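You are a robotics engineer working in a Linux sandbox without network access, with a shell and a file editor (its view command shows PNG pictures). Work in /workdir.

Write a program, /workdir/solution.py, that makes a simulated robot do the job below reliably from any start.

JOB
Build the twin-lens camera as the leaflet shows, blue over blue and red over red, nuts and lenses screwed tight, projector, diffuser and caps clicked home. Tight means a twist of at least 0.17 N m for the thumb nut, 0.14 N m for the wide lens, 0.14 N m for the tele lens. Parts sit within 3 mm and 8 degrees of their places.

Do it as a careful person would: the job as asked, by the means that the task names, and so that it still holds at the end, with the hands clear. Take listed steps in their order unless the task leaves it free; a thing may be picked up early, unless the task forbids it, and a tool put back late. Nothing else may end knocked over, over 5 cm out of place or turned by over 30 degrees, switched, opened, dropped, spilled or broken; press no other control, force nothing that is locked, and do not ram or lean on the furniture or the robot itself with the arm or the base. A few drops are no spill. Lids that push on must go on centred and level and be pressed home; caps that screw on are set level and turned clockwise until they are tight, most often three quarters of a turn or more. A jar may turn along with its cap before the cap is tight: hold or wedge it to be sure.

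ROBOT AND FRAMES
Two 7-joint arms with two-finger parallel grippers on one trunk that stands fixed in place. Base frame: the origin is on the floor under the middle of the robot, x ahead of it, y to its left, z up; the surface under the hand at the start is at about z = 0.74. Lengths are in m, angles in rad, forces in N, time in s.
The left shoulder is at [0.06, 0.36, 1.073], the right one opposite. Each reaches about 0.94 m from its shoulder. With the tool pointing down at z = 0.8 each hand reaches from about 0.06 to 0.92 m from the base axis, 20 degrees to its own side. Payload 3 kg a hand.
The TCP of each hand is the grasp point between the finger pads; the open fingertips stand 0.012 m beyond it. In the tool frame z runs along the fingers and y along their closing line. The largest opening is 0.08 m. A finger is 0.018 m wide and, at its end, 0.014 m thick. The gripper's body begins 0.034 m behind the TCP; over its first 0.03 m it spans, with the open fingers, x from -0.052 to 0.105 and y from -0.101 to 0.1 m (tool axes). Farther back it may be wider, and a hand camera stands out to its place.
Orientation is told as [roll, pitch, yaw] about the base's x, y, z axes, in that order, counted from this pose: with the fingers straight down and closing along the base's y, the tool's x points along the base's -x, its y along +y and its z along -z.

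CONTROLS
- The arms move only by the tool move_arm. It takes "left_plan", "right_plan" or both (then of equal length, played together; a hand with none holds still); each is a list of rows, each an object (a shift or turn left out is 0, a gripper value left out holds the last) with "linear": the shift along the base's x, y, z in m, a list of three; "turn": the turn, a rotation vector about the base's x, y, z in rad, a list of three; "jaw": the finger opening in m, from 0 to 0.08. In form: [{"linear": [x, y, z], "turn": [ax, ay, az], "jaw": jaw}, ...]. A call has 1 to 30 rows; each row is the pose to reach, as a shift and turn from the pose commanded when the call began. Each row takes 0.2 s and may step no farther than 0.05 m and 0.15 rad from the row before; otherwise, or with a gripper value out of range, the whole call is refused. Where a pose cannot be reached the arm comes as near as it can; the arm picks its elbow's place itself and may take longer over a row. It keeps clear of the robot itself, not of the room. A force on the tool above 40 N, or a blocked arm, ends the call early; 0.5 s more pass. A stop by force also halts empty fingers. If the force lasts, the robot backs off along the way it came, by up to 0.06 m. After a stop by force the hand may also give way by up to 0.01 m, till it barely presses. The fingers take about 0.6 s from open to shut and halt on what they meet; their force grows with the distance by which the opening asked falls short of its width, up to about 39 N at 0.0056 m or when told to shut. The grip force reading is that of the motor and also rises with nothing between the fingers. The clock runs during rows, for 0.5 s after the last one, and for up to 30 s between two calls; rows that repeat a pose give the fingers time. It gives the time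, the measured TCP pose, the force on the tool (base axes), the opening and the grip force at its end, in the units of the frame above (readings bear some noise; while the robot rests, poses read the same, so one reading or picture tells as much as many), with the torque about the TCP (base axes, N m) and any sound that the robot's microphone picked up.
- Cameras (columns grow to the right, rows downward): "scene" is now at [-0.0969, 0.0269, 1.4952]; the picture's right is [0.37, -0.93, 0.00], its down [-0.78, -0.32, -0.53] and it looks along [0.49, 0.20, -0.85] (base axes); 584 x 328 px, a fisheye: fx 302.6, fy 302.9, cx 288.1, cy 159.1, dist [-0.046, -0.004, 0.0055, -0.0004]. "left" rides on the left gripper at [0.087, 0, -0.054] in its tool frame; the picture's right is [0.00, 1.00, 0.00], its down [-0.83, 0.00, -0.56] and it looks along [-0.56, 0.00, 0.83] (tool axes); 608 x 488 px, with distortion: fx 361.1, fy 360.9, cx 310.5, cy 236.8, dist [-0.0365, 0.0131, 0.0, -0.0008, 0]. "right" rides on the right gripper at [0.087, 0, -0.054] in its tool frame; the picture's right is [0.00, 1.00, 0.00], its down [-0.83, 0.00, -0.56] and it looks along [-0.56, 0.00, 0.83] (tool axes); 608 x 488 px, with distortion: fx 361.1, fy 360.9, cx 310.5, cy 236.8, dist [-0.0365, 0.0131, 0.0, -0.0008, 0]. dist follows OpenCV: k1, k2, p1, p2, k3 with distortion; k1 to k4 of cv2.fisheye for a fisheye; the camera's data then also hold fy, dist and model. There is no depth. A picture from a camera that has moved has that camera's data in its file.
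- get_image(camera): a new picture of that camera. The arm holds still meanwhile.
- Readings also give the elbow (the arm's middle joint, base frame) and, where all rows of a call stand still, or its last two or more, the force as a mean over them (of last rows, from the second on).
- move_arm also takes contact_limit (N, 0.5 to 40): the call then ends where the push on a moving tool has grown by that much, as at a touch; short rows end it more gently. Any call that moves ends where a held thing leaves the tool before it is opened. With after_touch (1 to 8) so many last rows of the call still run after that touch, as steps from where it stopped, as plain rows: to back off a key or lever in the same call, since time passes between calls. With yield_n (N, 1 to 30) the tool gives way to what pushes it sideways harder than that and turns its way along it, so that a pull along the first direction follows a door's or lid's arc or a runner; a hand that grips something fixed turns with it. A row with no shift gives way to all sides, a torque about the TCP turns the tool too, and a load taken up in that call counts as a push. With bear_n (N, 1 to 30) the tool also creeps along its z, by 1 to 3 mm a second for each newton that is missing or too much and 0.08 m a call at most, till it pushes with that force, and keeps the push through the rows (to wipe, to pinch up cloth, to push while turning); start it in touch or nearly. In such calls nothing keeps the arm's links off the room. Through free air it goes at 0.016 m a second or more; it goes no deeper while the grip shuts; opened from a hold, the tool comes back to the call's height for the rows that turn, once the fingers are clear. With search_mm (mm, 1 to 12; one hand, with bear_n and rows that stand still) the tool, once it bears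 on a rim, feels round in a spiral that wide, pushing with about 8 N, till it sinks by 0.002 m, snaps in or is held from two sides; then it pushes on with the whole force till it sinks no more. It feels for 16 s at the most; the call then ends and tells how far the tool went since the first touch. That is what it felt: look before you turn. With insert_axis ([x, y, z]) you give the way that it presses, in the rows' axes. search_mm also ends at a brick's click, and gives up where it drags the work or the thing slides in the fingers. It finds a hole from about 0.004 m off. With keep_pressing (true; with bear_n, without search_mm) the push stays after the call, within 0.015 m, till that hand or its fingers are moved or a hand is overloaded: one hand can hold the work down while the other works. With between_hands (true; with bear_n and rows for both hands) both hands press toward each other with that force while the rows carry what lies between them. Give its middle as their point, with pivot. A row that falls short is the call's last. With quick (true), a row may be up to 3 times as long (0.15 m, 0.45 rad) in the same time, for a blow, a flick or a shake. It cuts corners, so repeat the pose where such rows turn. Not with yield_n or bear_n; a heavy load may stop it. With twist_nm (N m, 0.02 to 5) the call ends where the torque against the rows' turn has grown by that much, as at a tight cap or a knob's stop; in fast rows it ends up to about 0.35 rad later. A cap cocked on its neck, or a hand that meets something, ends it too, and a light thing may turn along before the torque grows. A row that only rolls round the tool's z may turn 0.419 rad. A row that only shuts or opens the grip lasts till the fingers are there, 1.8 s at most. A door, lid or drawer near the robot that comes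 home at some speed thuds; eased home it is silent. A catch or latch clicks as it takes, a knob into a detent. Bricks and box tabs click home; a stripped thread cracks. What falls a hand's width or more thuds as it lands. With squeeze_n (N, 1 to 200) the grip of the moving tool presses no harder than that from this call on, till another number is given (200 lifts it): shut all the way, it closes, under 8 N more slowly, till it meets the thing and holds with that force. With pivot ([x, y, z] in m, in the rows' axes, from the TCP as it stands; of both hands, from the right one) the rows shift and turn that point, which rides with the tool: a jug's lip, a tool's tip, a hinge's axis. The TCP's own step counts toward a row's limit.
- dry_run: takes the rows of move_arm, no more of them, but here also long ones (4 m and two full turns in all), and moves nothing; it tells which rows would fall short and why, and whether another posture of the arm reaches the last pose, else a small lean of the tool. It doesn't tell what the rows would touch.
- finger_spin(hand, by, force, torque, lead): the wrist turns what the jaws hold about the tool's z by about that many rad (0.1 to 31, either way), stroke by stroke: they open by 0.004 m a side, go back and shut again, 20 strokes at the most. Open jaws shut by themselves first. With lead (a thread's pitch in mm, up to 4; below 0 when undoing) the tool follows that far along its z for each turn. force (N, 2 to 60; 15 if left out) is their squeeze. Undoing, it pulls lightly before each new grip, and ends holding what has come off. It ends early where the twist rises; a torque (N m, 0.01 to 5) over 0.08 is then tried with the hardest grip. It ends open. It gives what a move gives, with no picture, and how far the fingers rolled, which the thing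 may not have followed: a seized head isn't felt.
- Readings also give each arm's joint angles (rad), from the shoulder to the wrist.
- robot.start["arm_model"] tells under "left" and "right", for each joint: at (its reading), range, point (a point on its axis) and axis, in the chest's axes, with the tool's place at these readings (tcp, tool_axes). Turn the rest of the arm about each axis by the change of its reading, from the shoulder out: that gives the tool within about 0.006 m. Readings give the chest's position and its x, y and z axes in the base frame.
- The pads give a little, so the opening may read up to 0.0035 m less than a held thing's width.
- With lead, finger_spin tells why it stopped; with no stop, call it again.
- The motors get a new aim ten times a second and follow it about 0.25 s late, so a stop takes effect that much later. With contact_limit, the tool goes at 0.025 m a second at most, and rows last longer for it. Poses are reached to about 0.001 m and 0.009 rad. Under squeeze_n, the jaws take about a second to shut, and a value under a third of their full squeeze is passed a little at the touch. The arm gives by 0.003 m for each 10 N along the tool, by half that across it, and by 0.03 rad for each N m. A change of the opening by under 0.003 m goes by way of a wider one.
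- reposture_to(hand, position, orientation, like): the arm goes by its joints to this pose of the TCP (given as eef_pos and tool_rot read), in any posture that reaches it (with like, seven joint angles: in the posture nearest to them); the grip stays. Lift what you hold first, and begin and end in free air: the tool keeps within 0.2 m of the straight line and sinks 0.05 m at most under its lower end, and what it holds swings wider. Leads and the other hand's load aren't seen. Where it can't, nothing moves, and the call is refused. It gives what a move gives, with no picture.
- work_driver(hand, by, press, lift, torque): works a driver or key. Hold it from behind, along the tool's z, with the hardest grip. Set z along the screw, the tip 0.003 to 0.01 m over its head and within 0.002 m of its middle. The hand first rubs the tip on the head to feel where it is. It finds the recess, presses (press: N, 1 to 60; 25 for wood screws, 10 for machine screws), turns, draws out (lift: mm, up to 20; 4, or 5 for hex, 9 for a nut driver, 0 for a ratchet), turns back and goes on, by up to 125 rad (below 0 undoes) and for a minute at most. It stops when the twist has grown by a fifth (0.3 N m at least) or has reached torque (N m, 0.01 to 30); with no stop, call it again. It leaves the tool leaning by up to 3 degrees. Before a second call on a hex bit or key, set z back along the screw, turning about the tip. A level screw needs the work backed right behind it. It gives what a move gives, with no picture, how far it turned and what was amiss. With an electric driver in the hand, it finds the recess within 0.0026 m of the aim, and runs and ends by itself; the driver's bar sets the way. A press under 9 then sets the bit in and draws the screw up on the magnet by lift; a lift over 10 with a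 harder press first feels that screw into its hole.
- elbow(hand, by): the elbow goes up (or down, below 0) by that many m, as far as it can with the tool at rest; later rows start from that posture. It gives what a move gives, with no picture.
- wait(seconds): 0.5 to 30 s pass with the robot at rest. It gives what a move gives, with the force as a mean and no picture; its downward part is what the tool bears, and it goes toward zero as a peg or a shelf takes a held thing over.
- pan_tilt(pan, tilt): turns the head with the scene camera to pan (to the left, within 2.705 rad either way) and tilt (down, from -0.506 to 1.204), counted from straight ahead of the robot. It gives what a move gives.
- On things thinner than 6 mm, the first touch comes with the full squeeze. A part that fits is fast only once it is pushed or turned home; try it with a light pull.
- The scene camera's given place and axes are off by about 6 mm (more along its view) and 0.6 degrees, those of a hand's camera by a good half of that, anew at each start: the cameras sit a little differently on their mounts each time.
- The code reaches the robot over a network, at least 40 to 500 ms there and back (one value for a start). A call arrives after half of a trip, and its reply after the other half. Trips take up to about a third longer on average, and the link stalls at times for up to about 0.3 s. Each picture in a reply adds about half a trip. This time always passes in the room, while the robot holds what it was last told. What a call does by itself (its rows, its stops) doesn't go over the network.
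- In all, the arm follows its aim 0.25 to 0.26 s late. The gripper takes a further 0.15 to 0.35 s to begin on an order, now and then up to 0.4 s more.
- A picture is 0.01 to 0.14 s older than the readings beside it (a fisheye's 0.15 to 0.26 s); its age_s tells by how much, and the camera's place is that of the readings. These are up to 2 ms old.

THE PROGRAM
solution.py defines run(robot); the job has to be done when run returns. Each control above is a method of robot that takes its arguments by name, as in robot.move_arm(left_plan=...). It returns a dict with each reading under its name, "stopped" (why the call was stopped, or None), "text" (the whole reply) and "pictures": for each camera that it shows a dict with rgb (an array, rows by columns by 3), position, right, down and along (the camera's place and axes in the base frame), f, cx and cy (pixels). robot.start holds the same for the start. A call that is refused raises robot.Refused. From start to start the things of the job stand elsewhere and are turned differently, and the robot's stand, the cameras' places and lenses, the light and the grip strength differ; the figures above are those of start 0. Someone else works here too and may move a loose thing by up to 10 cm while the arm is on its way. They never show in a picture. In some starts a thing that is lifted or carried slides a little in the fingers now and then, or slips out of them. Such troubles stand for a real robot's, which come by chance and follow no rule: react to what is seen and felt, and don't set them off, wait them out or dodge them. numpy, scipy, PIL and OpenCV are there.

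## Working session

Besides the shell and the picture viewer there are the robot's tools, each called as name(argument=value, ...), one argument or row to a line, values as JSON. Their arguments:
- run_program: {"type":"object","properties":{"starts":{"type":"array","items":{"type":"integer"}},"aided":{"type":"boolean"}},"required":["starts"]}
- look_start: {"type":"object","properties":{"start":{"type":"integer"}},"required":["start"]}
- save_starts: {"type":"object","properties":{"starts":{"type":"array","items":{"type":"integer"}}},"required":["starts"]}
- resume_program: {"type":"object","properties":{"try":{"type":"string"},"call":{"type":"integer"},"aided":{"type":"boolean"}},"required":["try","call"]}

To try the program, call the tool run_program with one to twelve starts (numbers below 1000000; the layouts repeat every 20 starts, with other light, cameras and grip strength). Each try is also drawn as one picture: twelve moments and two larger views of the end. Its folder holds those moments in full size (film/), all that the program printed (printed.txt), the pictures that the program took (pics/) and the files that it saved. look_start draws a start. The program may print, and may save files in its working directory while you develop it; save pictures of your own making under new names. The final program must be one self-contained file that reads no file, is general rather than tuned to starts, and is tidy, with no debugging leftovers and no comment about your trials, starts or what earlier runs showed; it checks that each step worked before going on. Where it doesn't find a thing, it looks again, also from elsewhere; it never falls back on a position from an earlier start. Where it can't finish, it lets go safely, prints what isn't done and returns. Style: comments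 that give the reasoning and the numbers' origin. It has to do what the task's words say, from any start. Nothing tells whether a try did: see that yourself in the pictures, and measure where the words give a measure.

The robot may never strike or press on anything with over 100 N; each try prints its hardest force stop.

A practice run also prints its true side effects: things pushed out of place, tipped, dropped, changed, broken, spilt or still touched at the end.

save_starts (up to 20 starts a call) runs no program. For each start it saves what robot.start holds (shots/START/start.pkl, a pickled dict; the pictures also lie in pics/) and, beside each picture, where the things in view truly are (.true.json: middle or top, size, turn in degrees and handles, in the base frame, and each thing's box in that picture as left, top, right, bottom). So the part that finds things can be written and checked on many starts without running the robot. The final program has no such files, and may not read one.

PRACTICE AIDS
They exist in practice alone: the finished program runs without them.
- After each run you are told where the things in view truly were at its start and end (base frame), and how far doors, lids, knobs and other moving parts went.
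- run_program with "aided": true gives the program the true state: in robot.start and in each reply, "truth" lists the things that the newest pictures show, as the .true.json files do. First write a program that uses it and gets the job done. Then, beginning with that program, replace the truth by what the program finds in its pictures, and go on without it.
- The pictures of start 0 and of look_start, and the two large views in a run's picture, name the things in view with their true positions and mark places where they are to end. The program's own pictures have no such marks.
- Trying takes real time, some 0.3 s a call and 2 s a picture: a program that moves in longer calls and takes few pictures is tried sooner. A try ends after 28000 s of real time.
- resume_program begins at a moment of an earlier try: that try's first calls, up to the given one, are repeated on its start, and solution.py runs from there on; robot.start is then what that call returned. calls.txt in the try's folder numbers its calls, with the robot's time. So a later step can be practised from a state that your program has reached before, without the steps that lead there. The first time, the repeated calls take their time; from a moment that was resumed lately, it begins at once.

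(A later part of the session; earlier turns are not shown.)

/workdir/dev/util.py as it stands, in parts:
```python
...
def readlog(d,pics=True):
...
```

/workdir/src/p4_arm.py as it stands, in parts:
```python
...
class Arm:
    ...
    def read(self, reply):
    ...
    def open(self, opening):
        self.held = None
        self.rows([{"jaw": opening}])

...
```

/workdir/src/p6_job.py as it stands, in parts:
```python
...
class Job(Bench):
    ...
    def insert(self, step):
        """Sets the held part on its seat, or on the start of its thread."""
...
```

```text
[1153 1440s]   confirm tele [ 0.3 -0.1  0. ] 0.0 0.91 0.89 T[-0.7  0.2  0.4] T[-0.4  0.1  0.4]
[1153 1440s] == blue cap -50
[1157 1446s]   pick blue cap [0.  0.5 0. ] 1.0 T[ 0.5 -0.1  0.6]
[1160 1448s]   pick blue cap [ 0.2 -0.1  0. ] 1.0 T[ 0.3 -0.   0.6]
[1172 1459s]   held [-0.3  0.  14.7] 0.0452 1.0 T[-0.8 -0.1  0.6]
[1177 1465s]   grip [ 0.3 -0.  -0.3] [-0.  -0.2 -0. ] 1.0 1.0 T[-0.2  0.9  0.8] T[0.  0.6 0.5]
[1177 1465s]   work [-0.2  0.3  0. ] -0.0019 0.62 0.83 T[ 0.  -0.   0.3]yaw0
[1177 1465s]   host [ 0.3 -0.8  0. ] 0.0 0.86
[1181 1470s]   aim T[-0.5  0.6  1.2] T[ 0.  -0.   0.3]yaw0
[1182 1472s]   touch 0.9  T[0.3 0.5 1.2]
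[1184 1475s]   press 14 -0.3 heard: snap T[-0.5 -0.1  0.4]
[1188 1478s]   work [0.1 0.2 0. ] 0.0002 0.71 0.88 T[-0.1 -0.2  0.3]yaw0
[1188 1478s]   confirm blue cap [-0.3  0.4  0. ] 0.0 0.99 1.0 T[-0.4  0.5  1.1] T[-0.7  1.   1.1]
[1188 1478s] == red cap 50
[1192 1484s]   pick red cap [-0.2  0.5  0. ] 0.99 T[ 0.7 -0.1  0.6]
[1195 1486s]   pick red cap [ 0.1 -0.2  0. ] 0.99 T[0.5 0.1 0.6]
[1204 1494s]   held [-0.3 -0.1 14.1] 0.0367 0.99 T[0.  0.  0.6]
[1209 1501s]   grip [ 0.2  0.  -0.1] [-0.  -0.4  0. ] 1.0 0.98 T[-0.2  0.4  0.5] T[-0.1  0.2  0.4]
[1209 1501s]   work [-0.2 -0.   0. ] -0.0006 0.7 0.89 T[ 0.1 -0.2  0.3]yaw0
[1209 1501s]   host [ 0.1 -0.6  0. ] 0.0 0.93
[1212 1504s]   aim T[-0.6  0.   0.5] T[ 0.1 -0.2  0.3]yaw0
[1213 1507s]   touch 1.1  T[0.4 0.2 1. ]
[1215 1510s]   press 14 0.0 heard: snap T[-0.6 -0.2  0.1]
[1219 1513s]   work [ 0.1 -0.1  0. ] 0.0001 0.76 0.88 T[-0.1 -0.1  0.3]yaw0
[1219 1513s]   confirm red cap [-0.5  0.8  0. ] 0.0 0.97 1.0 T[-0.2 -0.3  1.1] T[-0.7  0.5  1.1]
The camera is built.
[1220 1517s] real time 1717 cpu 103

start 128: the program ran to its end; ended at 2611 s after 1388 calls; force stops 0; side effects: none; picture: runs/021_start128/film.png
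truly, at the start (base frame, m): camera base middle [0.545, 0.045, 0.771], turned -97.0 degrees; sensor board middle [0.406, 0.291, 0.747], turned 108.0 degrees; filter cell middle [0.438, 0.144, 0.747], turned -54.0 degrees; light baffle middle [0.755, 0.434, 0.751], turned 60.0 degrees; spacer middle [0.442, -0.1, 0.755], turned -56.0 degrees; sensor board middle [0.496, 0.206, 0.747], turned 22.0 degrees; filter cell middle [0.524, 0.339, 0.747], turned 165.0 degrees; light baffle middle [0.652, 0.177, 0.751], turned -148.0 degrees; spacer middle [0.717, -0.328, 0.755], turned 2.0 degrees; front plate middle [0.621, 0.377, 0.759], turned -83.0 degrees; thumb nut middle [0.764, -0.277, 0.747], turned -167.0 degrees; thumb nut middle [0.69, 0.075, 0.747], turned 100.0 degrees; dot projector middle [0.631, -0.025, 0.753], turned 76.0 degrees; diffuser middle [0.413, -0.25, 0.749], turned -3.0 degrees; wide lens middle [0.668, -0.184, 0.76], turned 78.0 degrees; lens cap middle [0.524, -0.329, 0.746], turned 67.0 degrees
truly, at the end (base frame, m): camera base middle [0.535, 0.053, 0.771], turned -98.0 degrees; sensor board middle [0.528, 0.003, 0.769], turned 82.0 degrees; spacer middle [0.522, -0.044, 0.773], turned -1.0 degrees; front plate middle [0.535, 0.053, 0.793], turned -98.0 degrees; thumb nut middle [0.522, -0.045, 0.801], turned 65.0 degrees; thumb nut middle [0.548, 0.15, 0.801], turned 105.0 degrees; diffuser middle [0.535, 0.053, 0.798], turned 24.0 degrees; wide lens middle [0.542, 0.103, 0.814], turned -94.0 degrees; lens cap middle [0.542, 0.103, 0.831], turned 106.0 degrees; tele lens middle [0.528, 0.004, 0.824], turned 25.0 degrees; lens cap middle [0.528, 0.004, 0.851], turned 0.0 degrees; plate rest middle [0.621, 0.377, 0.747], turned -83.0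 degrees
0.5 -1.2  0. ] -0.0291 0.78 0.93 T[0.  0.3 0.8]yaw-0
[1299 2448s]   confirm tele [0.5 0.  0. ] 0.0 0.87 0.94 T[-0.3 -0.3  0.9] T[ 0.3 -0.3  0.9]
[1299 2448s] == blue cap -50
[1301 2458s]   unwind left -0.42 -> -0.421 [-0.2 -0.2  0.1  0.   2.   5. ]
[1304 2462s]   pick blue cap [-0.   0.2  0. ] 0.99 T[ 0.5 -0.2  1.1]
[1307 2466s]   pick blue cap [0.1 0.1 0. ] 0.99 T[ 0.4 -0.3  1.1]
[1312 2474s]   held [-0.3  0.3 14.4] 0.0455 0.99 T[ 0.3 -0.7  1.1]
[1313 2476s]   set down right blue cap [ 0.5 -0.2  0.8 -0.  -0.   1.2]
[1322 2499s]   pick blue cap [-0.4  0.3  0. ] 1.0 T[-0.1 -0.7  1.1]
[1325 2503s]   pick blue cap [ 0.2 -0.1  0. ] 1.0 T[-0.2 -0.6  1.1]
[1337 2519s]   held [-0.9 -0.1 14.2] 0.0453 1.0 T[0.5 0.7 1.1]
[1343 2530s]   grip [ 0.5  0.  -0.4] [ 0.  -0.1 -0. ] 0.96 0.99 T[0.4 0.3 0.9] T[ 0.5 -0.2  0.5]
[1343 2530s]   work [-0.3 -0.2  0. ] -0.001 0.74 0.97 T[0.3 0.5 0.8]yaw-0
[1343 2530s]   host [-0.1 -1.   0. ] 0.0 0.82
[1347 2537s]   aim T[-0.5  0.3  1.2] T[0.3 0.5 0.8]yaw-0
[1348 2539s]   touch 7.5  T[-0.2  0.6  1.1]
[1349 2544s]   STOP stopped in row 2 (left hand): it sank and bears again, or is held from two sides; the commanded pose is now the measured one [542.1 102.9 837.8  -0.4   0.1 -73.1]
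[1349 2544s]   search 0.1 heard: snap T[-0.3  0.9  1.5]tilt1
[1353 2549s]   work [-0.1 -0.4  0. ] -0.0005 0.81 0.96 T[0.4 0.9 0.8]yaw-0
[1353 2549s]   confirm blue cap [-0.2  0.4  0. ] 0.0 0.95 1.0 T[0.4 0.4 1.6] T[0.2 0.9 1.6]
[1353 2549s] == red cap 50
[1357 2557s]   pick red cap [0.3 0.5 0. ] 0.99 T[0.6 0.4 1.1]
[1360 2561s]   pick red cap [ 0.2 -0.   0. ] 0.99 T[0.4 0.4 1.1]
[1370 2575s]   held [-0.3 -0.3 15.2] 0.0365 0.97 T[0.4 0.8 1.1]
[1375 2583s]   grip [ 0.7 -0.  -0.6] [ 0.  -0.2 -0. ] 0.98 0.98 T[-0.5  1.   1.1] T[-0.6  0.2  0.5]
[1375 2583s]   work [ 0.4 -0.3  0. ] 0.0001 0.76 0.96 T[0.  1.2 0.8]yaw-0
[1375 2583s]   host [-0.3 -0.6  0. ] 0.0 0.92
[1379 2590s]   aim T[0.  0.1 1.5]tilt1 T[0.  1.2 0.8]yaw-0
[1380 2592s]   touch 8.2  T[-0.2  0.   1.4]
[1381 2596s]   STOP stopped in row 2 (left hand): it sank and bears again, or is held from two sides; the commanded pose is now the measured one [528.4   3.4 859.8   0.2   0.  -94. ]
[1381 2596s]   search 1.1  T[-0.4  0.9  1.5]
[1383 2600s]   press 14 -0.1 heard: snap T[-0.1  0.9  1.7]
[1387 2605s]   work [-0.1  0.3  0. ] 0.0002 0.86 0.96 T[0.1 0.9 0.8]yaw-0
[1387 2605s]   confirm red cap [-0.1  0.8  0. ] 0.0 0.99 1.0 T[0.4 0.1 1.6] T[0.2 0.9 1.6]
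The camera is built.
[1388 2610s] real time 2704 cpu 153

start 129: the program ran to its end; ended at 1500 s after 1085 calls; force stops 1, the hardest at 40 N; side effects: none; picture: runs/021_start129/film.png
truly, at the start (base frame, m): camera base middle [0.492, -0.064, 0.771], turned -75.0 degrees; sensor board middle [0.391, 0.121, 0.747], turned -148.0 degrees; filter cell middle [0.736, 0.277, 0.747], turned 78.0 degrees; light baffle middle [0.4, 0.463, 0.751], turned 140.0 degrees; spacer middle [0.558, 0.196, 0.755], turned -59.0 degrees; sensor board middle [0.488, 0.34, 0.747], turned 173.0 degrees; filter cell middle [0.539, 0.241, 0.747], turned -82.0 degrees; light baffle middle [0.394, 0.253, 0.751], turned 25.0 degrees; spacer middle [0.524, -0.223, 0.755], turned -169.0 degrees; front plate middle [0.609, 0.361, 0.759], turned -83.0 degrees; thumb nut middle [0.462, -0.332, 0.747], turned 174.0 degrees; thumb nut middle [0.653, -0.192, 0.747], turned 2.0 degrees; dot projector middle [0.679, -0.027, 0.753], turned -96.0 degrees; diffuser middle [0.442, -0.247, 0.749], turned -58.0 degrees; wide lens middle [0.55, 0.114, 0.76], turned -13.0 degrees; lens cap middle [0.583, -0.254, 0.746], turned -87.0 degrees
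truly, at the end (base frame, m): camera base middle [0.474, -0.051, 0.771], turned -74.0 degrees; spacer middle [0.5, -0.146, 0.773], turned -151.0 degrees; front plate middle [0.474, -0.051, 0.793], turned -74.0 degrees; thumb nut middle [0.5, -0.145, 0.801], turned -43.0 degrees; thumb nut middle [0.447, 0.044, 0.801], turned -84.0 degrees; diffuser middle [0.474, -0.051, 0.798], turned -44.0 degrees; wide lens middle [0.461, -0.003, 0.814], turned -171.0 degrees; lens cap middle [0.461, -0.003, 0.831], turned 50.0 degrees; tele lens middle [0.488, -0.099, 0.824], turned -77.0 degrees; lens cap middle [0.488, -0.099, 0.851], turned 103.0 degrees; plate rest middle [0.609, 0.361, 0.747], turned -83.0 degrees; highlighter middle [0.885, -0.39, 0.749], turned -65.0 degrees
57 0.98 T[ 0.1 -0.3  1.2]
[987 1366s]   set down right blue cap [ 0.6 -0.1  0.8  0.  -0.   2.7]
[995 1381s]   pick blue cap [ 0.1 -0.3  0. ] 1.0 T[0.3 0.6 1.2]
[998 1383s]   pick blue cap [-0.2 -0.   0. ] 1.0 T[0.5 0.6 1.2]
[1010 1394s]   held [-1.3  0.1 14.5] 0.0452 1.0 T[1.6 1.2 1.2]
[1015 1400s]   grip [ 1.6 -0.  -0.6] [-0.  -0.7 -0. ] 0.95 1.0 T[-0.4  1.5  0.8] T[-0.3 -0.2  0.2]
[1015 1400s]   grip changed
[1015 1400s]   work [ 0.2 -0.4  0. ] 0.0005 0.6 0.91 T[-0.3 -0.7  0.9]yaw-0
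[1015 1400s]   host [ 0.1 -0.3  0. ] 0.0 0.26
[1016 1403s]   aim T[0.  0.1 0.3]tilt1 T[-0.3 -0.7  0.9]yaw-0
[1017 1404s]   touch 7.9  T[-0.1  0.3  0.8]tilt1
[1018 1410s]   STOP stopped in row 2 (left hand): it sank and bears again, or is held from two sides; the commanded pose is now the measured one [461.7  -3.9 839.   -0.5   1.  -87.8]
[1018 1410s]   search 1.7  T[-0.6  0.4  1. ]tilt1
[1020 1413s]   press 14 0.5 heard: snap T[0.5 0.6 0.2]tilt1
[1024 1417s]   work [-0.1 -1.2  0. ] 0.0024 0.61 0.89 T[-0.3  1.5  0.9]yaw1
[1024 1417s]   confirm blue cap [-1.1  0.5  0. ] 0.0 0.78 1.0 T[0.3 0.6 1.7] T[-0.8  1.1  1.7]
[1024 1417s] == red cap 50
[1026 1426s]   unwind left -0.44 -> -0.435 [ 0.1  0.1 -0.1  0.   0.   0. ]
[1028 1430s]   unwind right -0.48 -> -0.545 [-0.5 -0.2  0.1  3.   1.   5. ]
[1030 1431s]   pick red cap [0.6 0.8 0. ] 0.99 T[-0.2 -0.3  1.2]
[1033 1433s]   pick red cap [ 0.2 -0.1  0. ] 0.99 T[-0.5 -0.1  1.2]
[1043 1442s]   held [ 4.9  0.2 17.2] 0.0364 0.99 T[-1.4 -0.6  1.2]
[1044 1443s]   set down right red cap [ 0.3 -0.   0.8 -0.  -0.3  0.8]
[1046 1447s]   unwind right -0.56 -> -0.386 [0.4 0.3 0.3 0.  2.  0. ]
[1052 1460s]   unwind right 1.7 -> 0.204 [-0.2 -0.1  0.3 -4.  -4.   0. ]
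[1055 1464s]   pick red cap [-0.5 -0.7  0. ] 1.0 T[-0.7  0.4  1.2]
[1058 1466s]   pick red cap [ 0.4 -0.1  0. ] 1.0 T[-1.1  0.5  1.2]
[1069 1476s]   held [-0.3  0.2 14.3] 0.0368 1.0 T[-1.2  0.5  1.2]
[1074 1483s]   grip [ 0.8  0.  -0.7] [ 0.  -0.5 -0. ] 0.96 0.98 T[-0.4  0.7  0.9] T[-0.4 -0.1  0.2]
[1074 1483s]   work [0.1 0.4 0. ] -0.0003 0.72 0.95 T[-0.4  1.1  0.9]yaw1
[1074 1483s]   host [-0.9 -0.1  0. ] 0.0 0.71
[1077 1486s]   aim T[-0.   0.9  1.6] T[-0.4  1.1  0.9]yaw1
[1078 1488s]   touch 1.3  T[0.3 0.2 1.4]
[1080 1492s]   press 14 -0.2 heard: snap T[0.4 1.2 0.9]
[1084 1496s]   work [-0.1 -0.   0. ] -0.0 0.85 0.97 T[-0.3  1.2  0.9]yaw1
[1084 1496s]   confirm red cap [-0.4  0.9  0. ] 0.0 0.87 1.0 T[0.4 0.8 1.7] T[0.  1.6 1.7]
The camera is built.
[1085 1500s] real time 1668 cpu 126
```

```bash
cd /workdir && cat > dev/digest.sh <<'EOF'
#!/bin/bash
# troubles of runs
for r in "$@"; do echo "#### $r"; grep -v -e unwind -e stock -e ' wrong' -e '  host' -e '  work' -e '  pick' -e '  aim' -e 'it sank' -e '  stroke' -e '  held' -e '  confirm' -e '  grip' -e '  touch' -e '  search' -e '  press' -e '== ' -e 'set down' -e tighten -e 'seek .* \[\]' $r/printed.txt | cut -c1-230 | uniq | head -${N:-25}; done
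EOF
chmod +x dev/digest.sh; dev/digest.sh runs/021_*; du -sh runs; df -h /workdir | tail -1
```

```text
#### runs/021_start120
[71 107s] calibrate left base [ -0.6 -37.8 -96.4   4.5   3.5   1.1] [451.3 344.8 739.7] 0.8023888986474618
[98 145s] calibrate right nut [  0.1 -40.6 -93.8  -0.6  10.7  -1.3] [548.4  28.9 739.9] 0.8586206896551725
 [722.8 522.  739.7]]
[367 552s] seek spacer [(0.97, array([503.2, -85.4, 739.7])), (0.88, array([603.5, 189. , 739.7]))]
The camera is built.
[1162 1655s] real time 2119 cpu 78
#### runs/021_start121
[74 103s] calibrate left base [  3.9 -40.8 -83.5  -3.9   0.9   3.8] [570.1  47.1 740.5] 0.8123254189944135
[100 139s] calibrate right base [ -2.  -44.6 -92.3  -5.8  -0.5  -3.3] [570.2  47.2 739.8] 0.8238385893523228
 [ 795.3  279.9  739.8]]
[401 542s]   STOP stopped in row 9 (left hand): the held thing left the tool; the commanded pose is now the measured one [ 590.8  -48.   846.4    0.5   -0.2 -101.9]
spacer: the spacer left the fingers
[407 553s] seek spacer [(0.93, array([657.6, -31.3, 739.8]))]
[459 625s]   STOP stopped in row 1 (left hand): the held thing left the tool; the commanded pose is now the measured one [558.7  43.5 835.8   0.4   0.  -93.9]
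plate: the plate left the fingers
plate: no plate was found
Stopped: no plate was found. Not done: plate, nut, nut, diffuser, wide, tele, blue cap, red cap.
[1024 1367s] real time 1214 cpu 82
#### runs/021_start122
[71 97s] calibrate left base [ -2.3 -43.8 -91.8  -2.9  -4.7   0.7] [484.  245.6 741.5] 0.807705903145988
[97 132s] calibrate right nut [  3.3 -44.  -90.7  -3.4   5.9   5.1] [498.   53.5 740.3] 0.8583765112262521
 [735.3 435.9 741.5]]
tele: no tele was found
Stopped: no tele was found. Not done: tele, blue cap, red cap.
[1396 1942s] real time 1853 cpu 137
#### runs/021_start123
[73 112s] calibrate left base [  1.8 -37.3 -95.4  -2.9  -4.1  -4.7] [594.8  89.  740. ] 0.8111429052348089
[99 150s] calibrate right base [ -2.5 -38.7 -89.3  -4.3  -0.9   1.1] [594.7  89.  740.2] 0.8193626602009005
 [770.  338.8 740.2]]
nut: the nut could not be lined up
Stopped: the nut could not be lined up. Not done: nut, diffuser, wide, tele, blue cap, red cap.
[973 1522s] real time 1644 cpu 131
#### runs/021_start124
[74 101s] calibrate left base [  1.2 -41.8 -92.6   0.6   6.3  -2.1] [545.1 240.6 739.3] 0.7954144620811288
[100 136s] calibrate right board [ -1.6 -43.4 -88.8  -6.   -0.1   2.5] [378.  168.8 740.2] 0.7482785003825555
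 [750.8 498.  739.3]]
board: the hand met something beside the board
The camera is built.
[958 1300s] real time 1459 cpu 76
#### runs/021_start125
[73 100s] calibrate left base [ -0.4 -41.8 -90.1   0.7  -4.7   4.9] [533.  239.6 739.6] 0.8493813878429263
[99 134s] calibrate right red cap [ -3.7 -45.3 -92.8  -4.9  -4.9   0.6] [467.5 137.4 740.1] 0.9632224168126094
 [866.6 371.5 739.6]]
[922 1171s]   STOP stopped in row 10 (left hand): the held thing left the tool; the commanded pose is now the measured one [674.1 214.9 898.6  -0.4  -0.4 -23. ]
tele: the tele left the fingers
tele: no tele was found
Stopped: no tele was found. Not done: tele, blue cap, red cap.
[1475 1902s] real time 2099 cpu 111
#### runs/021_start126
[171 276s] calibrate left base [  0.7 -43.3 -92.4   2.6  -0.6  -5.2] [601.9 130.2 740. ] 0.8192294461644307
[197 313s] calibrate right projector [ -0.1 -43.9 -91.3   2.9   2.2  -2. ] [401.6 176.9 740. ] 0.8833034111310593
 [ 803.3  239.9  740. ]]
board: there is no room to seat the board
board: the board left the fingers
[290 473s] seek board [(0.92, array([419.2, 403.4, 740. ]))]
wide: the wide is not well between the fingers
The camera is built.
[1092 1681s] real time 1875 cpu 148
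#### runs/021_start127
[76 100s] calibrate left base [ -2.1 -43.7 -96.9  -2.    2.2   3.1] [562.  229.2 739.5] 0.862081066853834
[103 133s] calibrate right projector [  6.1 -41.  -93.7  -3.4  -2.3  -0.7] [ 653.  -196.6  739.8] 0.9072727272727272
 [708.  512.  739.5]]
board: the hand met something beside the board
board: there is no room to seat the board
nut: the nut could not be lined up
The camera is built.
[1220 1517s] real time 1717 cpu 103
#### runs/021_start128
[77 144s] calibrate left base [  3.8 -41.1 -94.3  -6.1  -3.8  -4.9] [544.4  44.9 739.1] 0.8182588075880759
[103 192s] calibrate right base [  2.6 -43.2 -96.4   1.   -1.7   0.6] [544.4  45.  739. ] 0.8271012574454004
 [ 731.5  172.8  739. ]]
nut: the nut could not be lined up
The camera is built.
[1388 2610s] real time 2704 cpu 153
#### runs/021_start129
[126 175s] calibrate left base [  1.3 -43.2 -91.1   3.7  -0.3   0.7] [492.4 -63.8 739.6] 0.8037207714627069
[152 208s] calibrate right base [  1.1 -40.4 -95.7   0.6  -5.4   1.5] [492.5 -63.8 738.9] 0.8267079676475649
 [ 744.   228.   738.9]]
[509 686s]   STOP stopped in row 2 (left hand): the force on the tool passed its limit at 40 N (the readings are from after the stop); the commanded pose is now the mea [474.8 -55.3 794.    0.    0.  -73.3]
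The camera is built.
[1085 1500s] real time 1668 cpu 126
1.1G	runs
/dev/vda        252G  2.5G   79G   4% /
```

```bash
cd /workdir/dev && cat util.py vis.py pics.py replay.py && cat > track.py <<'EOF'
# track.py RUN name : print when a thing's truth changes
import sys; sys.path.insert(0,'/workdir/dev')
from util import *
run,name=sys.argv[1],sys.argv[2]; lo=int(sys.argv[3]) if len(sys.argv)>3 else 0; hi=int(sys.argv[4]) if len(sys.argv)>4 else 1e9
L=readlog(run,pics=False); last=None
for n,nm,k,e in L:
    if not lo<=n<=hi: continue
    T=[t for t in e.get('truth') or [] if t['name']==name]
    s=[(np.round(np.array(t['centre'])*1000).astype(int).tolist(),t['tilt'],t['yaw']) for t in T]
    for x in s:
        if last is None: last=[]
        if not any(np.abs(np.array(x[0])-y[0]).max()<2 and abs(x[1]-y[1])<3 for y in last[-4:]):
            print(n,nm,x,{a:np.round(np.array(e[a+'_eef_pos'])*1000).astype(int).tolist() for a in('left','right') if a+'_eef_pos' in e}); last.append(x)
EOF
python track.py 021_start122 'tele lens' | head -20
```

```text
import pickle, numpy as np, cv2, glob
def readlog(d,pics=True):
    if not d.startswith('/'): d=sorted(glob.glob('/workdir/runs/'+d+'*'))[0]
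    out=[]
    with open(d+'/log.pkl','rb') as f:
        while True:
            try: out.append(pickle.load(f))
            except EOFError: break
    files={c:sorted((f for f in glob.glob('%s/pics/*_%s.png'%(d,c)) if '/000_' not in f),key=lambda f:int(f.split('/')[-1].split('_')[0])) for c in('left','right','scene')}
    for n,name,k,e in out:
        for c,p in e.get('pictures',{}).items():
            if 'rgb' not in p and pics: p['rgb']=cv2.imread(files[c].pop(0))[...,::-1]
    return out
def up(i,k): return cv2.resize(i,None,fx=k,fy=k,interpolation=cv2.INTER_CUBIC)
def gam(i,g=0.7): return (255*(i/255.)**g).astype(np.uint8)
def save(name,rgb): cv2.imwrite('/tmp/'+name+'.png',np.ascontiguousarray(rgb[...,::-1]))
def grid(ims,n):
    ims=list(ims)
    while len(ims)%n: ims.append(np.zeros_like(ims[0]))
    return np.vstack([np.hstack(ims[k:k+n]) for k in range(0,len(ims),n)])
import sys; sys.path.insert(0,'/workdir/dev')
from util import *
import json
__name__='vis'
exec(compile(''.join(open(f).read() for f in sorted(glob.glob('/workdir/src/p*.py'))+['/workdir/dev/debug.py']),'/workdir/solution.py','exec'))
np.set_printoptions(precision=2,suppress=True,linewidth=200)
TOOL0=np.diag([-1.,1,-1])
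import util
def hand_of(e,h):
    return fingers(np.array(e[h+'_eef_pos']),Rotation.from_euler('xyz',e[h+'_tool_rot']).as_matrix()@TOOL0,e[h+'_opening'])
def logviews(run,mount=None,lo=0,hi=10**9):
    """views of a log: (n, side, view, truth)"""
    out=[]; last=None; tint={}; m0={}
    for n,name,k,e in readlog(run):
        if name=='get_image':
            h=k['camera']
            if h=='scene': continue
            p=e['pictures'][h]; hand=hand_of(last,h)
            if h not in m0: m0[h]=np.r_[(np.array(p['position'])-hand.position)@camera_axes(p),0,0,0]
            if not lo<=n<=hi and h in tint: continue
            v=View(p,hand,(mount or {}).get(h,m0[h]),tint.get(h)); tint[h]=v.tint; v.m0=m0[h]; v.n=n; v.side=h; v.truth=e.get('truth')
            if lo<=n<=hi: out.append(v)
        elif 'left_eef_pos' in e: last=e
    return out
def draw(v,things,others=[],k=3,crop=True,pad=25,width=2,size=None):
    im=gam(up(v.rgb.astype(np.uint8),k),0.65).copy()
    for t in things:
        P,T=t.edges(v.position); vis=v.cast([v.hand]+things+others,P-v.position)[0]>0.995
        for u in v.project(P[vis]): cv2.circle(im,tuple(np.rint((u+.5)*k-.5).astype(int).tolist()),1+(k>3),(255,255,0),-1)
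    if crop:
        u=np.vstack([v.project(t.corners()) for t in things]); c=(u.min(0)+u.max(0))/2*k
        s=size or int((u.max(0)-u.min(0)).max()*k+pad)
        im=cv2.getRectSubPix(im,(s,s),tuple(c))
    return np.ascontiguousarray(im[::-1,::-1])
import sys; sys.path.insert(0,'/workdir/dev')
from util import *
L=readlog(sys.argv[1]); lo=int(sys.argv[2]) if len(sys.argv)>2 else 0; hi=int(sys.argv[3]) if len(sys.argv)>3 else 10**9
full=len(sys.argv)>4
ims=[]
for n,name,k,e in L:
    if name=='get_image' and lo<=n<=hi:
        i=list(e['pictures'].values())[0]['rgb'][::-1,::-1]
        i=cv2.resize(i,(456,366),interpolation=cv2.INTER_AREA) if full else i[:300,130:470]
        ims.append(cv2.putText(np.ascontiguousarray(gam(i,0.75)),str(n),(4,14),0,0.5,(255,255,0)))
    if e.get('stopped') and 'passed its limit' in e['stopped']: print(n,e['stopped'][:90],e['left_eef_pos'],e['left_tool_rot'])
save('a',grid(ims,4 if full else 5))
"""replay(run, upto): runs the current src against a log; returns the Job as it is at call `upto`"""
import sys; sys.path.insert(0,'/workdir/dev')
from vis import *
class Halt(BaseException): pass
class Fake:
    class Refused(Exception): pass
    def __init__(s,run,upto):
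        d=sorted(glob.glob('/workdir/runs/'+run+'*'))[0]
        s.L=readlog(run); s.start=pickle.load(open(d+'/start.pkl','rb')); s.k=0; s.upto=upto
    def __getattr__(s,name):
        def f(**k):
            if s.k>=min(s.upto,len(s.L)): raise Halt()
            n,nm,kk,e=s.L[s.k]
            if nm!=name:
                if name=='reposture_to': raise s.Refused()
                print('DIVERGED at',n,nm,name); raise Halt()
            s.k+=1; return e
        return f
def replay(run,upto=10**9,quiet=False):
    import vis
    DBG.update(replay=True,keep=True,n=0)
    jobs=[]; init=Job.__init__
    def spy(self,robot): jobs.append(self); init(self,robot)
    Job.__init__=spy
    try: vis.run(Fake(run,upto))
    except Halt: pass
    Job.__init__=init
    return jobs[0]
if __name__=='__main__':
    replay(sys.argv[1],int(sys.argv[2]) if len(sys.argv)>2 else 10**9)
1 move_arm ([349, 65, 770], 0, -7.0) {'left': [600, 380, 1080], 'right': [634, -169, 1078]}
145 move_arm ([314, -12, 756], 90, -25.0) {'left': [600, 381, 1083], 'right': [598, -378, 1083]}
```

```bash
cd /workdir/dev && grep -n -A16 '== board' ../runs/021_start122/printed.txt | head -50 | cut -c1-200; python - <<'EOF'
from util import *
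L=readlog('021_start122',pics=False)
for n,nm,k,e in L:
    if 100<=n<=147:
        T=[t for t in e.get('truth') or [] if t['name']=='tele lens']
        if 'left_eef_pos' in e: print(n,nm,list(k)[:3],np.round(np.array(e['left_eef_pos'])*1000),np.round(np.degrees(e['left_tool_rot'])),np.round(np.array(e['right_eef_pos'])*1000),[(t['centre'],t['tilt']) for t in T],e.get('stopped'),[l for l in e['text'].splitlines() if 'heard' in l])
EOF
```

```text
24:[97 132s] == board -50
25-[99 152s]   unwind right -0.49 -> -0.492 [-0.4  0.9 -0.1  0.   0.  -0. ]
26-[102 156s]   pick board [-0.6  0.3  0. ] 0.93 T[ 0.4  0.4 -1.5]yaw0
27-[105 159s]   pick board [0.2 0.2 0. ] 0.92 T[ 0.2  0.3 -1.5]yaw0
28-[110 165s]   held [-0.5 -0.2 17.1] 0.0256 0.86 T[-0.1  0.6 -1.5]yaw1
29-[116 172s]   grip [-0.1 -0.   0. ] [-0.   0.1 -0.3] 0.81 0.93 T[-0.3  0.3 -1.2]yaw0 T[-0.3  0.4 -1.2]yaw-0
30-[116 172s]   work [-0.2 -0.3  0. ] -0.0023 0.78 0.92 T[ 0.2  0.6 -1.7]yaw0
31-[116 172s]   host [-0.  0.  0.] -0.0 0.78
32-[118 174s]   aim T[ 0.3  0.3 -1.7]yaw1 T[ 0.2  0.6 -1.7]yaw0
33-[119 176s]   touch 1.5  T[ 0.4  0.1 -1. ]yaw0
34-[123 180s]   work [0.1 0.  0. ] 0.0018 0.8 0.93 T[ 0.1  0.6 -1.7]yaw0
35-[123 180s]   confirm board [0.7 0.6 0. ] -0.0009 0.84 0.9 T[ 0.3 -0.3 -1.5]yaw0 T[ 1.   0.3 -1.5]yaw0
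36:[123 180s] == board 50
37-[128 190s]   pick board [ 0.8 -0.3  0. ] 0.92 T[ 0.4  0.4 -1.5]yaw-0
38-[131 193s]   pick board [-0.1 -0.   0. ] 0.9 T[ 0.5  0.5 -1.5]yaw-0
39-[138 200s]   held [-2.6 -0.1 17.4] 0.0256 0.93 T[ 0.1  0.5 -1.5]yaw-0
40-[139 201s]   set down right board [0.3 0.2 0.8 0.  0.2 2.2]
41-[147 220s]   unwind left 0.38 -> 0.168 [-0.3 -0.3 -0.5 -2.   0.   0. ]
42-[149 221s]   pick board [-0.4  0.4  0. ] 0.9 T[ 0.6 -0.3 -1.5]yaw1
43-[152 224s]   pick board [0.1 0.1 0. ] 0.94 T[ 0.5 -0.4 -1.5]yaw1
44-[161 232s]   held [-0.2 -0.1 16.7] 0.0257 0.89 T[-0.2 -0.1 -1.5]yaw-0
45-[167 239s]   grip [-0.3  0.   0.2] [ 0.  -0.  -0.2] 0.78 0.89 T[ 0.2 -0.  -1.3]yaw0 T[ 0.2  0.3 -1.1]yaw0
46-[167 239s]   work [-0.   0.1  0. ] 0.0009 0.81 0.95 T[ 0.1  0.5 -1.7]yaw0
47-[167 239s]   host [0.  0.1 0. ] -0.0 0.83
48-[168 241s]   aim T[-0.  -0.2 -0.9]yaw-0 T[ 0.1  0.3 -1.7]yaw0
49-[169 242s]   touch 5.6  T[-0.2 -0.4 -1.1]yaw-0
50-[170 245s]   STOP stopped in row 2 (left hand): it sank and bears again, or is held from two sides; the commanded pose is now the measured one [471.7 197.2 779.9  -0.4   0.5 -90.4]
51-[170 245s]   search -0.3  T[ 0.4 -0.1 -1.2]yaw0
52-[174 249s]   work [ 0.2 -0.   0. ] -0.0001 0.87 0.92 T[-0.1  0.3 -1.7]yaw0
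100 move_arm ['left_plan'] [442. 429. 801.] [ -0.  -0. -92.] [ 602. -378. 1081.] [([0.349, 0.065, 0.77], 0)] None []
101 wait ['seconds'] [442. 429. 802.] [ -0.   0. -92.] [ 602. -378. 1081.] [([0.349, 0.065, 0.77], 0)] None []
103 move_arm ['left_plan'] [443. 429. 774.] [  0.   0. -92.] [ 602. -378. 1081.] [([0.349, 0.065, 0.77], 0)] None []
104 wait ['seconds'] [443. 429. 773.] [  0.   0. -92.] [ 602. -378. 1081.] [([0.349, 0.065, 0.77], 0)] None []
106 move_arm ['left_plan', 'contact_limit'] [444. 430. 758.] [ -0.  -0. -92.] [ 602. -378. 1081.] [([0.349, 0.065, 0.77], 0)] None []
107 move_arm ['left_plan'] [443. 430. 758.] [  0.  -0. -92.] [ 602. -378. 1081.] [([0.349, 0.065, 0.77], 0)] None []
108 move_arm ['left_plan', 'squeeze_n'] [443. 429. 759.] [ -0.   0. -93.] [ 602. -378. 1081.] [([0.349, 0.065, 0.77], 0)] None []
109 wait ['seconds'] [443. 429. 759.] [ -0.   0. -93.] [ 602. -378. 1081.] [([0.349, 0.065, 0.77], 0)] None []
111 move_arm ['left_plan'] [442. 429. 778.] [ -0.   0. -93.] [ 602. -378. 1081.] [([0.349, 0.065, 0.77], 0)] None []
112 move_arm ['left_plan'] [496. 292. 836.] [  0.  -0. -90.] [ 602. -378. 1081.] [([0.349, 0.065, 0.77], 0)] None []
113 move_arm ['left_plan'] [497. 296. 802.] [  0.   0. -90.] [ 603. -378. 1081.] [([0.349, 0.065, 0.77], 0)] None []
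114 move_arm ['left_plan', 'contact_limit'] [498. 296. 793.] [  0.  -0. -90.] [ 602. -378. 1081.] [([0.349, 0.065, 0.77], 0)] None []
115 wait ['seconds'] [498. 296. 793.] [  0.  -0. -90.] [ 602. -378. 1081.] [([0.349, 0.065, 0.77], 0)] None []
117 move_arm ['left_plan'] [498. 294. 790.] [ -1.   0. -90.] [ 602. -378. 1081.] [([0.349, 0.065, 0.77], 0)] None []
118 move_arm ['left_plan'] [497. 294. 790.] [  0.  -0. -91.] [ 602. -378. 1081.] [([0.349, 0.065, 0.77], 0)] None []
119 move_arm ['left_plan', 'contact_limit'] [498. 294. 782.] [  0.   0. -90.] [ 602. -378. 1081.] [([0.349, 0.065, 0.77], 0)] stopped in row 6 (left hand): the force on the tool changed by as much as was asked; the commanded pose now lies on the row's line, as far along as the tool got []
120 move_arm ['left_plan'] [499. 294. 782.] [  0.   0. -90.] [ 602. -378. 1081.] [([0.349, 0.065, 0.77], 0)] None []
121 move_arm ['left_plan'] [498. 294. 811.] [  0.   0. -90.] [ 603. -378. 1081.] [([0.349, 0.065, 0.77], 0)] None []
122 wait ['seconds'] [498. 294. 811.] [  0.   0. -90.] [ 602. -378. 1081.] [([0.349, 0.065, 0.77], 0)] None []
124 move_arm ['left_plan'] [ 600.  381. 1083.] [  0.  -0. -90.] [ 602. -378. 1081.] [([0.349, 0.065, 0.77], 0)] None []
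125 move_arm ['right_plan'] [ 600.  381. 1083.] [  0.  -0. -90.] [416.  74. 823.] [([0.349, 0.065, 0.77], 0)] None []
126 move_arm ['right_plan'] [ 600.  380. 1083.] [  0.  -0. -90.] [415.  77. 801.] [([0.349, 0.065, 0.77], 0)] None []
127 wait ['seconds'] [ 600.  381. 1083.] [  0.  -0. -90.] [415.  77. 801.] [([0.349, 0.065, 0.77], 0)] None []
129 move_arm ['right_plan'] [ 600.  381. 1083.] [  0.  -0. -90.] [412.  71. 772.] [([0.349, 0.065, 0.77], 0)] None []
130 wait ['seconds'] [ 600.  381. 1083.] [  0.  -0. -90.] [412.  71. 772.] [([0.349, 0.065, 0.77], 0)] None []
132 move_arm ['right_plan'] [ 600.  381. 1083.] [  0.  -0. -90.] [412.  72. 772.] [([0.349, 0.065, 0.77], 0)] None []
133 move_arm ['right_plan'] [ 600.  381. 1083.] [  0.  -0. -90.] [412.  72. 772.] [([0.349, 0.065, 0.77], 0)] None []
134 move_arm ['right_plan', 'contact_limit'] [ 600.  381. 1083.] [  0.  -0. -90.] [412.  71. 760.] [([0.349, 0.065, 0.77], 0)] None []
135 move_arm ['right_plan'] [ 600.  381. 1083.] [  0.  -0. -90.] [412.  70. 760.] [([0.349, 0.065, 0.77], 0)] None []
136 move_arm ['right_plan', 'squeeze_n'] [ 600.  381. 1083.] [  0.  -0. -90.] [412.  71. 759.] [([0.349, 0.065, 0.77], 0)] None []
137 wait ['seconds'] [ 600.  381. 1083.] [  0.  -0. -90.] [412.  71. 759.] [([0.349, 0.065, 0.77], 0)] None []
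139 move_arm ['right_plan'] [ 600.  381. 1083.] [  0.  -0. -90.] [413.  72. 778.] [([0.349, 0.065, 0.77], 0)] None []
140 move_arm ['right_plan'] [ 600.  381. 1083.] [  0.  -0. -90.] [341. 178. 834.] [([0.349, 0.065, 0.77], 0)] None []
141 move_arm ['right_plan'] [ 600.  381. 1083.] [  0.  -0. -90.] [340. 178. 775.] [([0.349, 0.065, 0.77], 0)] None []
142 move_arm ['right_plan', 'contact_limit'] [ 600.  381. 1083.] [  0.  -0. -90.] [340. 179. 759.] [([0.349, 0.065, 0.77], 0)] stopped in row 10 (right hand): the force on the tool changed by as much as was asked; the commanded pose now lies on the row's line, as far along as the tool got []
143 move_arm ['right_plan'] [ 600.  381. 1083.] [  0.  -0. -90.] [340. 179. 759.] [([0.349, 0.065, 0.77], 0)] None []
144 move_arm ['right_plan'] [ 600.  381. 1083.] [  0.  -0. -90.] [338. 182. 789.] [([0.349, 0.065, 0.77], 0)] None []
145 move_arm ['right_plan'] [ 600.  381. 1083.] [  0.  -0. -90.] [ 598. -378. 1083.] [([0.314, -0.012, 0.756], 90)] None []
146 move_arm ['left_plan'] [339. 179. 803.] [  0.   0. -85.] [ 598. -378. 1082.] [([0.314, -0.012, 0.756], 90)] None []
147 reposture_to ['hand', 'position', 'orientation'] [339. 179. 802.] [  0.   0. -85.] [ 598. -378. 1082.] [([0.314, -0.012, 0.756], 90)] None []
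```

```bash
cd /workdir/dev && python - <<'EOF'
from util import *
L=readlog('021_start122',pics=False)
for n,nm,k,e in L:
    if n in(139,140,141,144,145):
        print(n,nm,[(np.round(r['linear'],3).tolist(),np.round(r['turn'],2).tolist()) for r in k['right_plan']][:6],len(k['right_plan']))
        print(e['time_s'],e['right_joint angles'],e['right_elbow'],np.degrees(e['right_tool_rot']))
        if n==145: print(e['text'][:1500])
EOF
ls ../runs/021_start122/film; cat joints.py; grep stock ../runs/021_start122/printed.txt | cut -c1-150
```

```text
139 move_arm [([0.001, 0.001, 0.01], [0.0, 0.0, 0.0]), ([0.002, 0.002, 0.02], [0.0, 0.0, 0.0])] 2
201.1 [0.927, 0.583, -0.038, 2.049, 0.021, 0.66, -0.07] [0.2066, -0.1671, 1.292] [ 0.          8.70895849 54.20180742]
140 move_arm [([0.0, 0.0, 0.028], [0.0, 0.0, 0.0]), ([0.0, 0.0, 0.056], [0.0, 0.0, 0.0]), ([-0.007, 0.011, 0.056], [0.0, -0.0, 0.12]), ([-0.015, 0.021, 0.056], [0.0, -0.0, 0.25]), ([-0.022, 0.032, 0.056], [0.0, -0.0, 0.37]), ([-0.029, 0.042, 0.056], [0.0, -0.0, 0.49])] 12
204.3 [0.988, 0.553, 0.131, 1.929, -0.29, 0.759, -0.845] [0.1835, -0.1553, 1.2995] [  0.22918312   8.59436693 124.10265843]
141 move_arm [([-0.001, -0.0, -0.03], [0.0, -0.0, 0.01]), ([-0.001, -0.0, -0.06], [0.0, -0.0, 0.01])] 2
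205.3 [1.0, 0.674, 0.112, 1.913, -0.339, 0.649, -0.813] [0.1936, -0.1356, 1.2697] [ -0.40107046   8.42247959 125.0193909 ]
144 move_arm [([-0.001, 0.002, 0.015], [0.0, 0.0, 0.0]), ([-0.002, 0.004, 0.03], [0.0, 0.0, 0.0])] 2
210.6 [0.995, 0.654, 0.127, 1.897, -0.325, 0.698, -0.815] [0.1942, -0.1393, 1.2733] [  0.40107046   8.59436693 124.61832044]
145 move_arm [([0.0, 0.0, 0.01], [0.0, 0.0, 0.0]), ([0.016, -0.035, 0.028], [0.01, 0.0, -0.04]), ([0.033, -0.07, 0.045], [0.02, 0.01, -0.08]), ([0.049, -0.105, 0.063], [0.02, 0.01, -0.11]), ([0.066, -0.141, 0.081], [0.03, 0.02, -0.15]), ([0.082, -0.176, 0.098], [0.04, 0.02, -0.19])] 17
215.6 [0.246, -0.04, -0.276, 2.086, -0.014, 1.091, -1.593] [0.1315, -0.3665, 1.391] [-1.71887339e-01  5.72957795e-02  9.00116696e+01]
time_s: 215.6
left_eef_pos: [0.6001, 0.3807, 1.0827]
left_tool_rot: [0.002, -0.003, -1.573]
left_ft_force: [0.1, 0.0, -0.2]
left_moment: [-0.02, 0.02, -0.02]
left_opening: 0.0346
left_grasp_force: 0.0
left_joint angles: [-0.201, -0.031, 0.159, 2.075, 0.01, 1.096, -1.618]
left_elbow: [0.1324, 0.3604, 1.3902]
right_eef_pos: [0.5978, -0.3776, 1.0827]
right_tool_rot: [-0.003, 0.001, 1.571]
right_ft_force: [-0.3, -0.8, 0.1]
right_moment: [-0.02, -0.01, -0.04]
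right_opening: 0.0344
right_grasp_force: 0.0
right_joint angles: [0.246, -0.04, -0.276, 2.086, -0.014, 1.091, -1.593]
right_elbow: [0.1315, -0.3665, 1.391]
right joints allow a turn about the tool's z of: [3.665, -1.92]
chest position: [-0.0, 0.0001, 1.073]
chest axes: [[1.0, 0.0, 0.0], [0.0, 1.0, 0.0], [0.0, 0.0, 1.0]]
head pan, tilt: [0.169, 0.939]
00_0s.png
01_51s.png
02_108s.png
03_188s.png
04_289s.png
05_443s.png
06_712s.png
07_878s.png
08_1083s.png
09_1337s.png
10_1649s.png
11_1942s.png
from vis import *
import sys
np.set_printoptions(precision=2)
h=sys.argv[2]; lo,hi=int(sys.argv[3]),int(sys.argv[4])
for n,name,k,e in readlog(sys.argv[1],False):
    if lo<=n<=hi and (name=='move_arm' and h+'_plan' in k or k.get('hand')==h): print(n,e['time_s'],name[:4],len(k.get(h+'_plan',[])),{a:b for a,b in k.items() if 'plan' not in a} or '',e[h+'_eef_pos'],e[h+'_tool_rot'],'el',e[h+'_elbow'],e[h+'_joint angles'],'F',e[h+'_ft_force'],e[h+'_moment'][2],e[h+'_opening'],(e['stopped'] or '')[:70])
[97 132s]   stock base [484.  245.6 741.5] -105 [0.92, 0.89, 0.88, 0.85]
[97 132s]   stock plate [614.5 527.3 755.5] -71 [0.96, 0.95, 0.95, 0.95, 0.94, 0.94, 0.89, 0.86, 0.81, 0.81, 0.78]
[97 132s]   stock nut [653.1 215.4 741.5] 0 [0.99, 0.98, 0.98, 0.97, 0.97, 0.96, 0.96, 0.96, 0.95, 0.92]
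[97 132s]   stock diffuser [662.5 -51.4 741.5] 0 [1.0, 1.0, 1.0, 0.99, 0.99, 0.98, 0.97]
[97 132s]   stock red cap [ 671.  -137.3  741.5] 0 [0.97, 0.97, 0.96, 0.95, 0.94, 0.93, 0.93]
[97 132s]   stock spacer [654.8 105.9 741.5] 0 [0.99, 0.96, 0.94, 0.93, 0.93, 0.89, 0.89]
[97 132s]   stock filter [599.4 229.5 741.5] 0 [0.93, 0.92, 0.92, 0.89, 0.88, 0.87, 0.86, 0.86]
[97 132s]   stock nut [498.9  53.1 741.5] 0 [1.0, 0.98, 0.97, 0.97, 0.97]
[97 132s]   stock spacer [ 464.  -205.3  741.5] 0 [0.99, 0.97, 0.96, 0.94]
[97 132s]   stock wide [ 497.8 -110.2  741.5] 0 [0.9, 0.88, 0.83, 0.83, 0.8, 0.78]
[97 132s]   stock filter [467.9 546.4 741.5] 0 [1.0, 0.91, 0.89, 0.84]
[97 132s]   stock blue cap [322.4 -98.1 741.5] 0 [0.99, 0.99, 0.98]
[97 132s]   stock board [443.2 429.3 741.5] 73 [0.92, 0.86, 0.82, 0.82, 0.75]
[97 132s]   stock baffle [506.8 630.4 741.5] 0 [0.98, 0.97, 0.9]
[97 132s]   stock projector [384.8 -50.4 741.5] 0 [0.93, 0.91, 0.84]
[97 132s]   stock board [410.8  70.8 741.5] 9 [0.9, 0.86, 0.78]
[97 132s]   stock baffle [336.2 527.6 741.5] 0 [0.94, 0.89]
[97 132s]   stock tele [348.8  65.6 741.5] 0 [0.88]
```

```bash
cd /workdir && grep -n -e '^14[3-6]' runs/021_start122/calls.txt | cut -c1-200; cat > solution.py <<'EOF'
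import numpy as np, pickle
ROWS=__ROWS__
def tele(r): return [(t['centre'],t['tilt']) for t in r.get('truth') or [] if t['name']=='tele lens']
def run(robot):
    print(robot.start['time_s'],robot.start['right_eef_pos'],tele(robot.start))
    r=robot.wait(seconds=8); print('wait',tele(r))
    r=robot.move_arm(right_plan=ROWS[:5]); print(r['time_s'],r['right_eef_pos'],r['right_tool_rot'],r['right_joint angles'],tele(r))
    r=robot.wait(seconds=2); print('wait',tele(r))
    robot.get_image(camera='scene')
EOF
python - <<'EOF'
import sys; sys.path.insert(0,'/workdir/dev')
from util import *
L=readlog('021_start122',pics=False)
rows=[k for n,nm,k,e in L if n==145][0]['right_plan']
s=open('/workdir/solution.py').read().replace('__ROWS__',repr(rows)); open('/workdir/solution.py','w').write(s)
EOF
```

```text
143:143 209.5 s move_arm
144:144 210.6 s move_arm
145:145 215.6 s move_arm
146:146 218.8 s move_arm
```

resume_program(
  try="021_start122",
  call=144,
  aided=true,
)

```text
start 122: the program ran to its end; ended at 224 s after 4 calls; force stops 0; side effects: none; picture: runs/022_start122/film.png
truly, at the start (base frame, m): camera base middle [0.484, 0.246, 0.771], turned -105.0 degrees; sensor board middle [0.443, 0.43, 0.747], turned 73.0 degrees; filter cell middle [0.599, 0.23, 0.747], turned 171.0 degrees; light baffle middle [0.336, 0.528, 0.751], turned 57.0 degrees; sensor board middle [0.412, 0.071, 0.747], turned 9.0 degrees; filter cell middle [0.467, 0.547, 0.747], turned 57.0 degrees; light baffle middle [0.506, 0.63, 0.751], turned -47.0 degrees; spacer middle [0.654, 0.106, 0.755], turned 145.0 degrees; front plate middle [0.614, 0.527, 0.759], turned -71.0 degrees; thumb nut middle [0.655, 0.215, 0.747], turned -151.0 degrees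; thumb nut middle [0.498, 0.053, 0.747], turned 60.0 degrees; dot projector middle [0.385, -0.051, 0.753], turned -178.0 degrees; diffuser middle [0.664, -0.052, 0.749], turned 13.0 degrees; wide lens middle [0.498, -0.111, 0.76], turned 101.0 degrees; lens cap middle [0.322, -0.098, 0.746], turned 119.0 degrees; tele lens middle [0.349, 0.065, 0.77], turned -7.0 degrees
truly, at the end (base frame, m): camera base middle [0.484, 0.246, 0.771], turned -105.0 degrees; sensor board middle [0.498, 0.294, 0.769], turned 75.0 degrees; filter cell middle [0.599, 0.23, 0.747], turned 171.0 degrees; light baffle middle [0.336, 0.528, 0.751], turned 57.0 degrees; sensor board middle [0.34, 0.179, 0.747], turned 80.0 degrees; filter cell middle [0.467, 0.547, 0.747], turned 57.0 degrees; light baffle middle [0.506, 0.63, 0.751], turned -47.0 degrees; spacer middle [0.654, 0.106, 0.755], turned 145.0 degrees; front plate middle [0.614, 0.527, 0.759], turned -71.0 degrees; thumb nut middle [0.655, 0.215, 0.747], turned -151.0 degrees; thumb nut middle [0.498, 0.053, 0.747], turned 60.0 degrees; dot projector middle [0.385, -0.051, 0.753], turned -178.0 degrees; diffuser middle [0.664, -0.052, 0.749], turned 13.0 degrees; wide lens middle [0.498, -0.111, 0.76], turned 101.0 degrees; lens cap middle [0.322, -0.098, 0.746], turned 119.0 degrees; tele lens middle [0.314, -0.012, 0.756], turned -25.0 degrees
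210.6 [0.3378, 0.1823, 0.7885] [([0.349, 0.065, 0.77], 0)]
wait [([0.349, 0.065, 0.77], 0)]
220.8 [0.4026, 0.0428, 0.869] [0.002, 0.112, 2.03] [0.757, 0.29, 0.122, 2.26, -0.225, 0.653, -0.97] [([0.314, -0.012, 0.756], 90)]
wait [([0.314, -0.012, 0.756], 90)]
```

```bash
cd /workdir && python - <<'EOF'
s=open('/workdir/solution.py').read()
i=s.index('def run(robot)')
s=s[:i]+'''def run(robot):
    r=robot.move_arm(right_plan=[{'linear':[0,0,.04*k]} for k in (1,2,3)]); print('up',r['right_eef_pos'],tele(r))
    for k in range(10):
        r=robot.move_arm(right_plan=[{'linear':[.008,-.018,0]}]); print(r['time_s'],r['right_eef_pos'],tele(r))
    for k in range(6):
        r=robot.move_arm(right_plan=[{'linear':[0,0,-.01]}]); print(r['time_s'],r['right_eef_pos'],tele(r))
'''
open('/workdir/solution.py','w').write(s)
EOF
```

```text
(no output)
```

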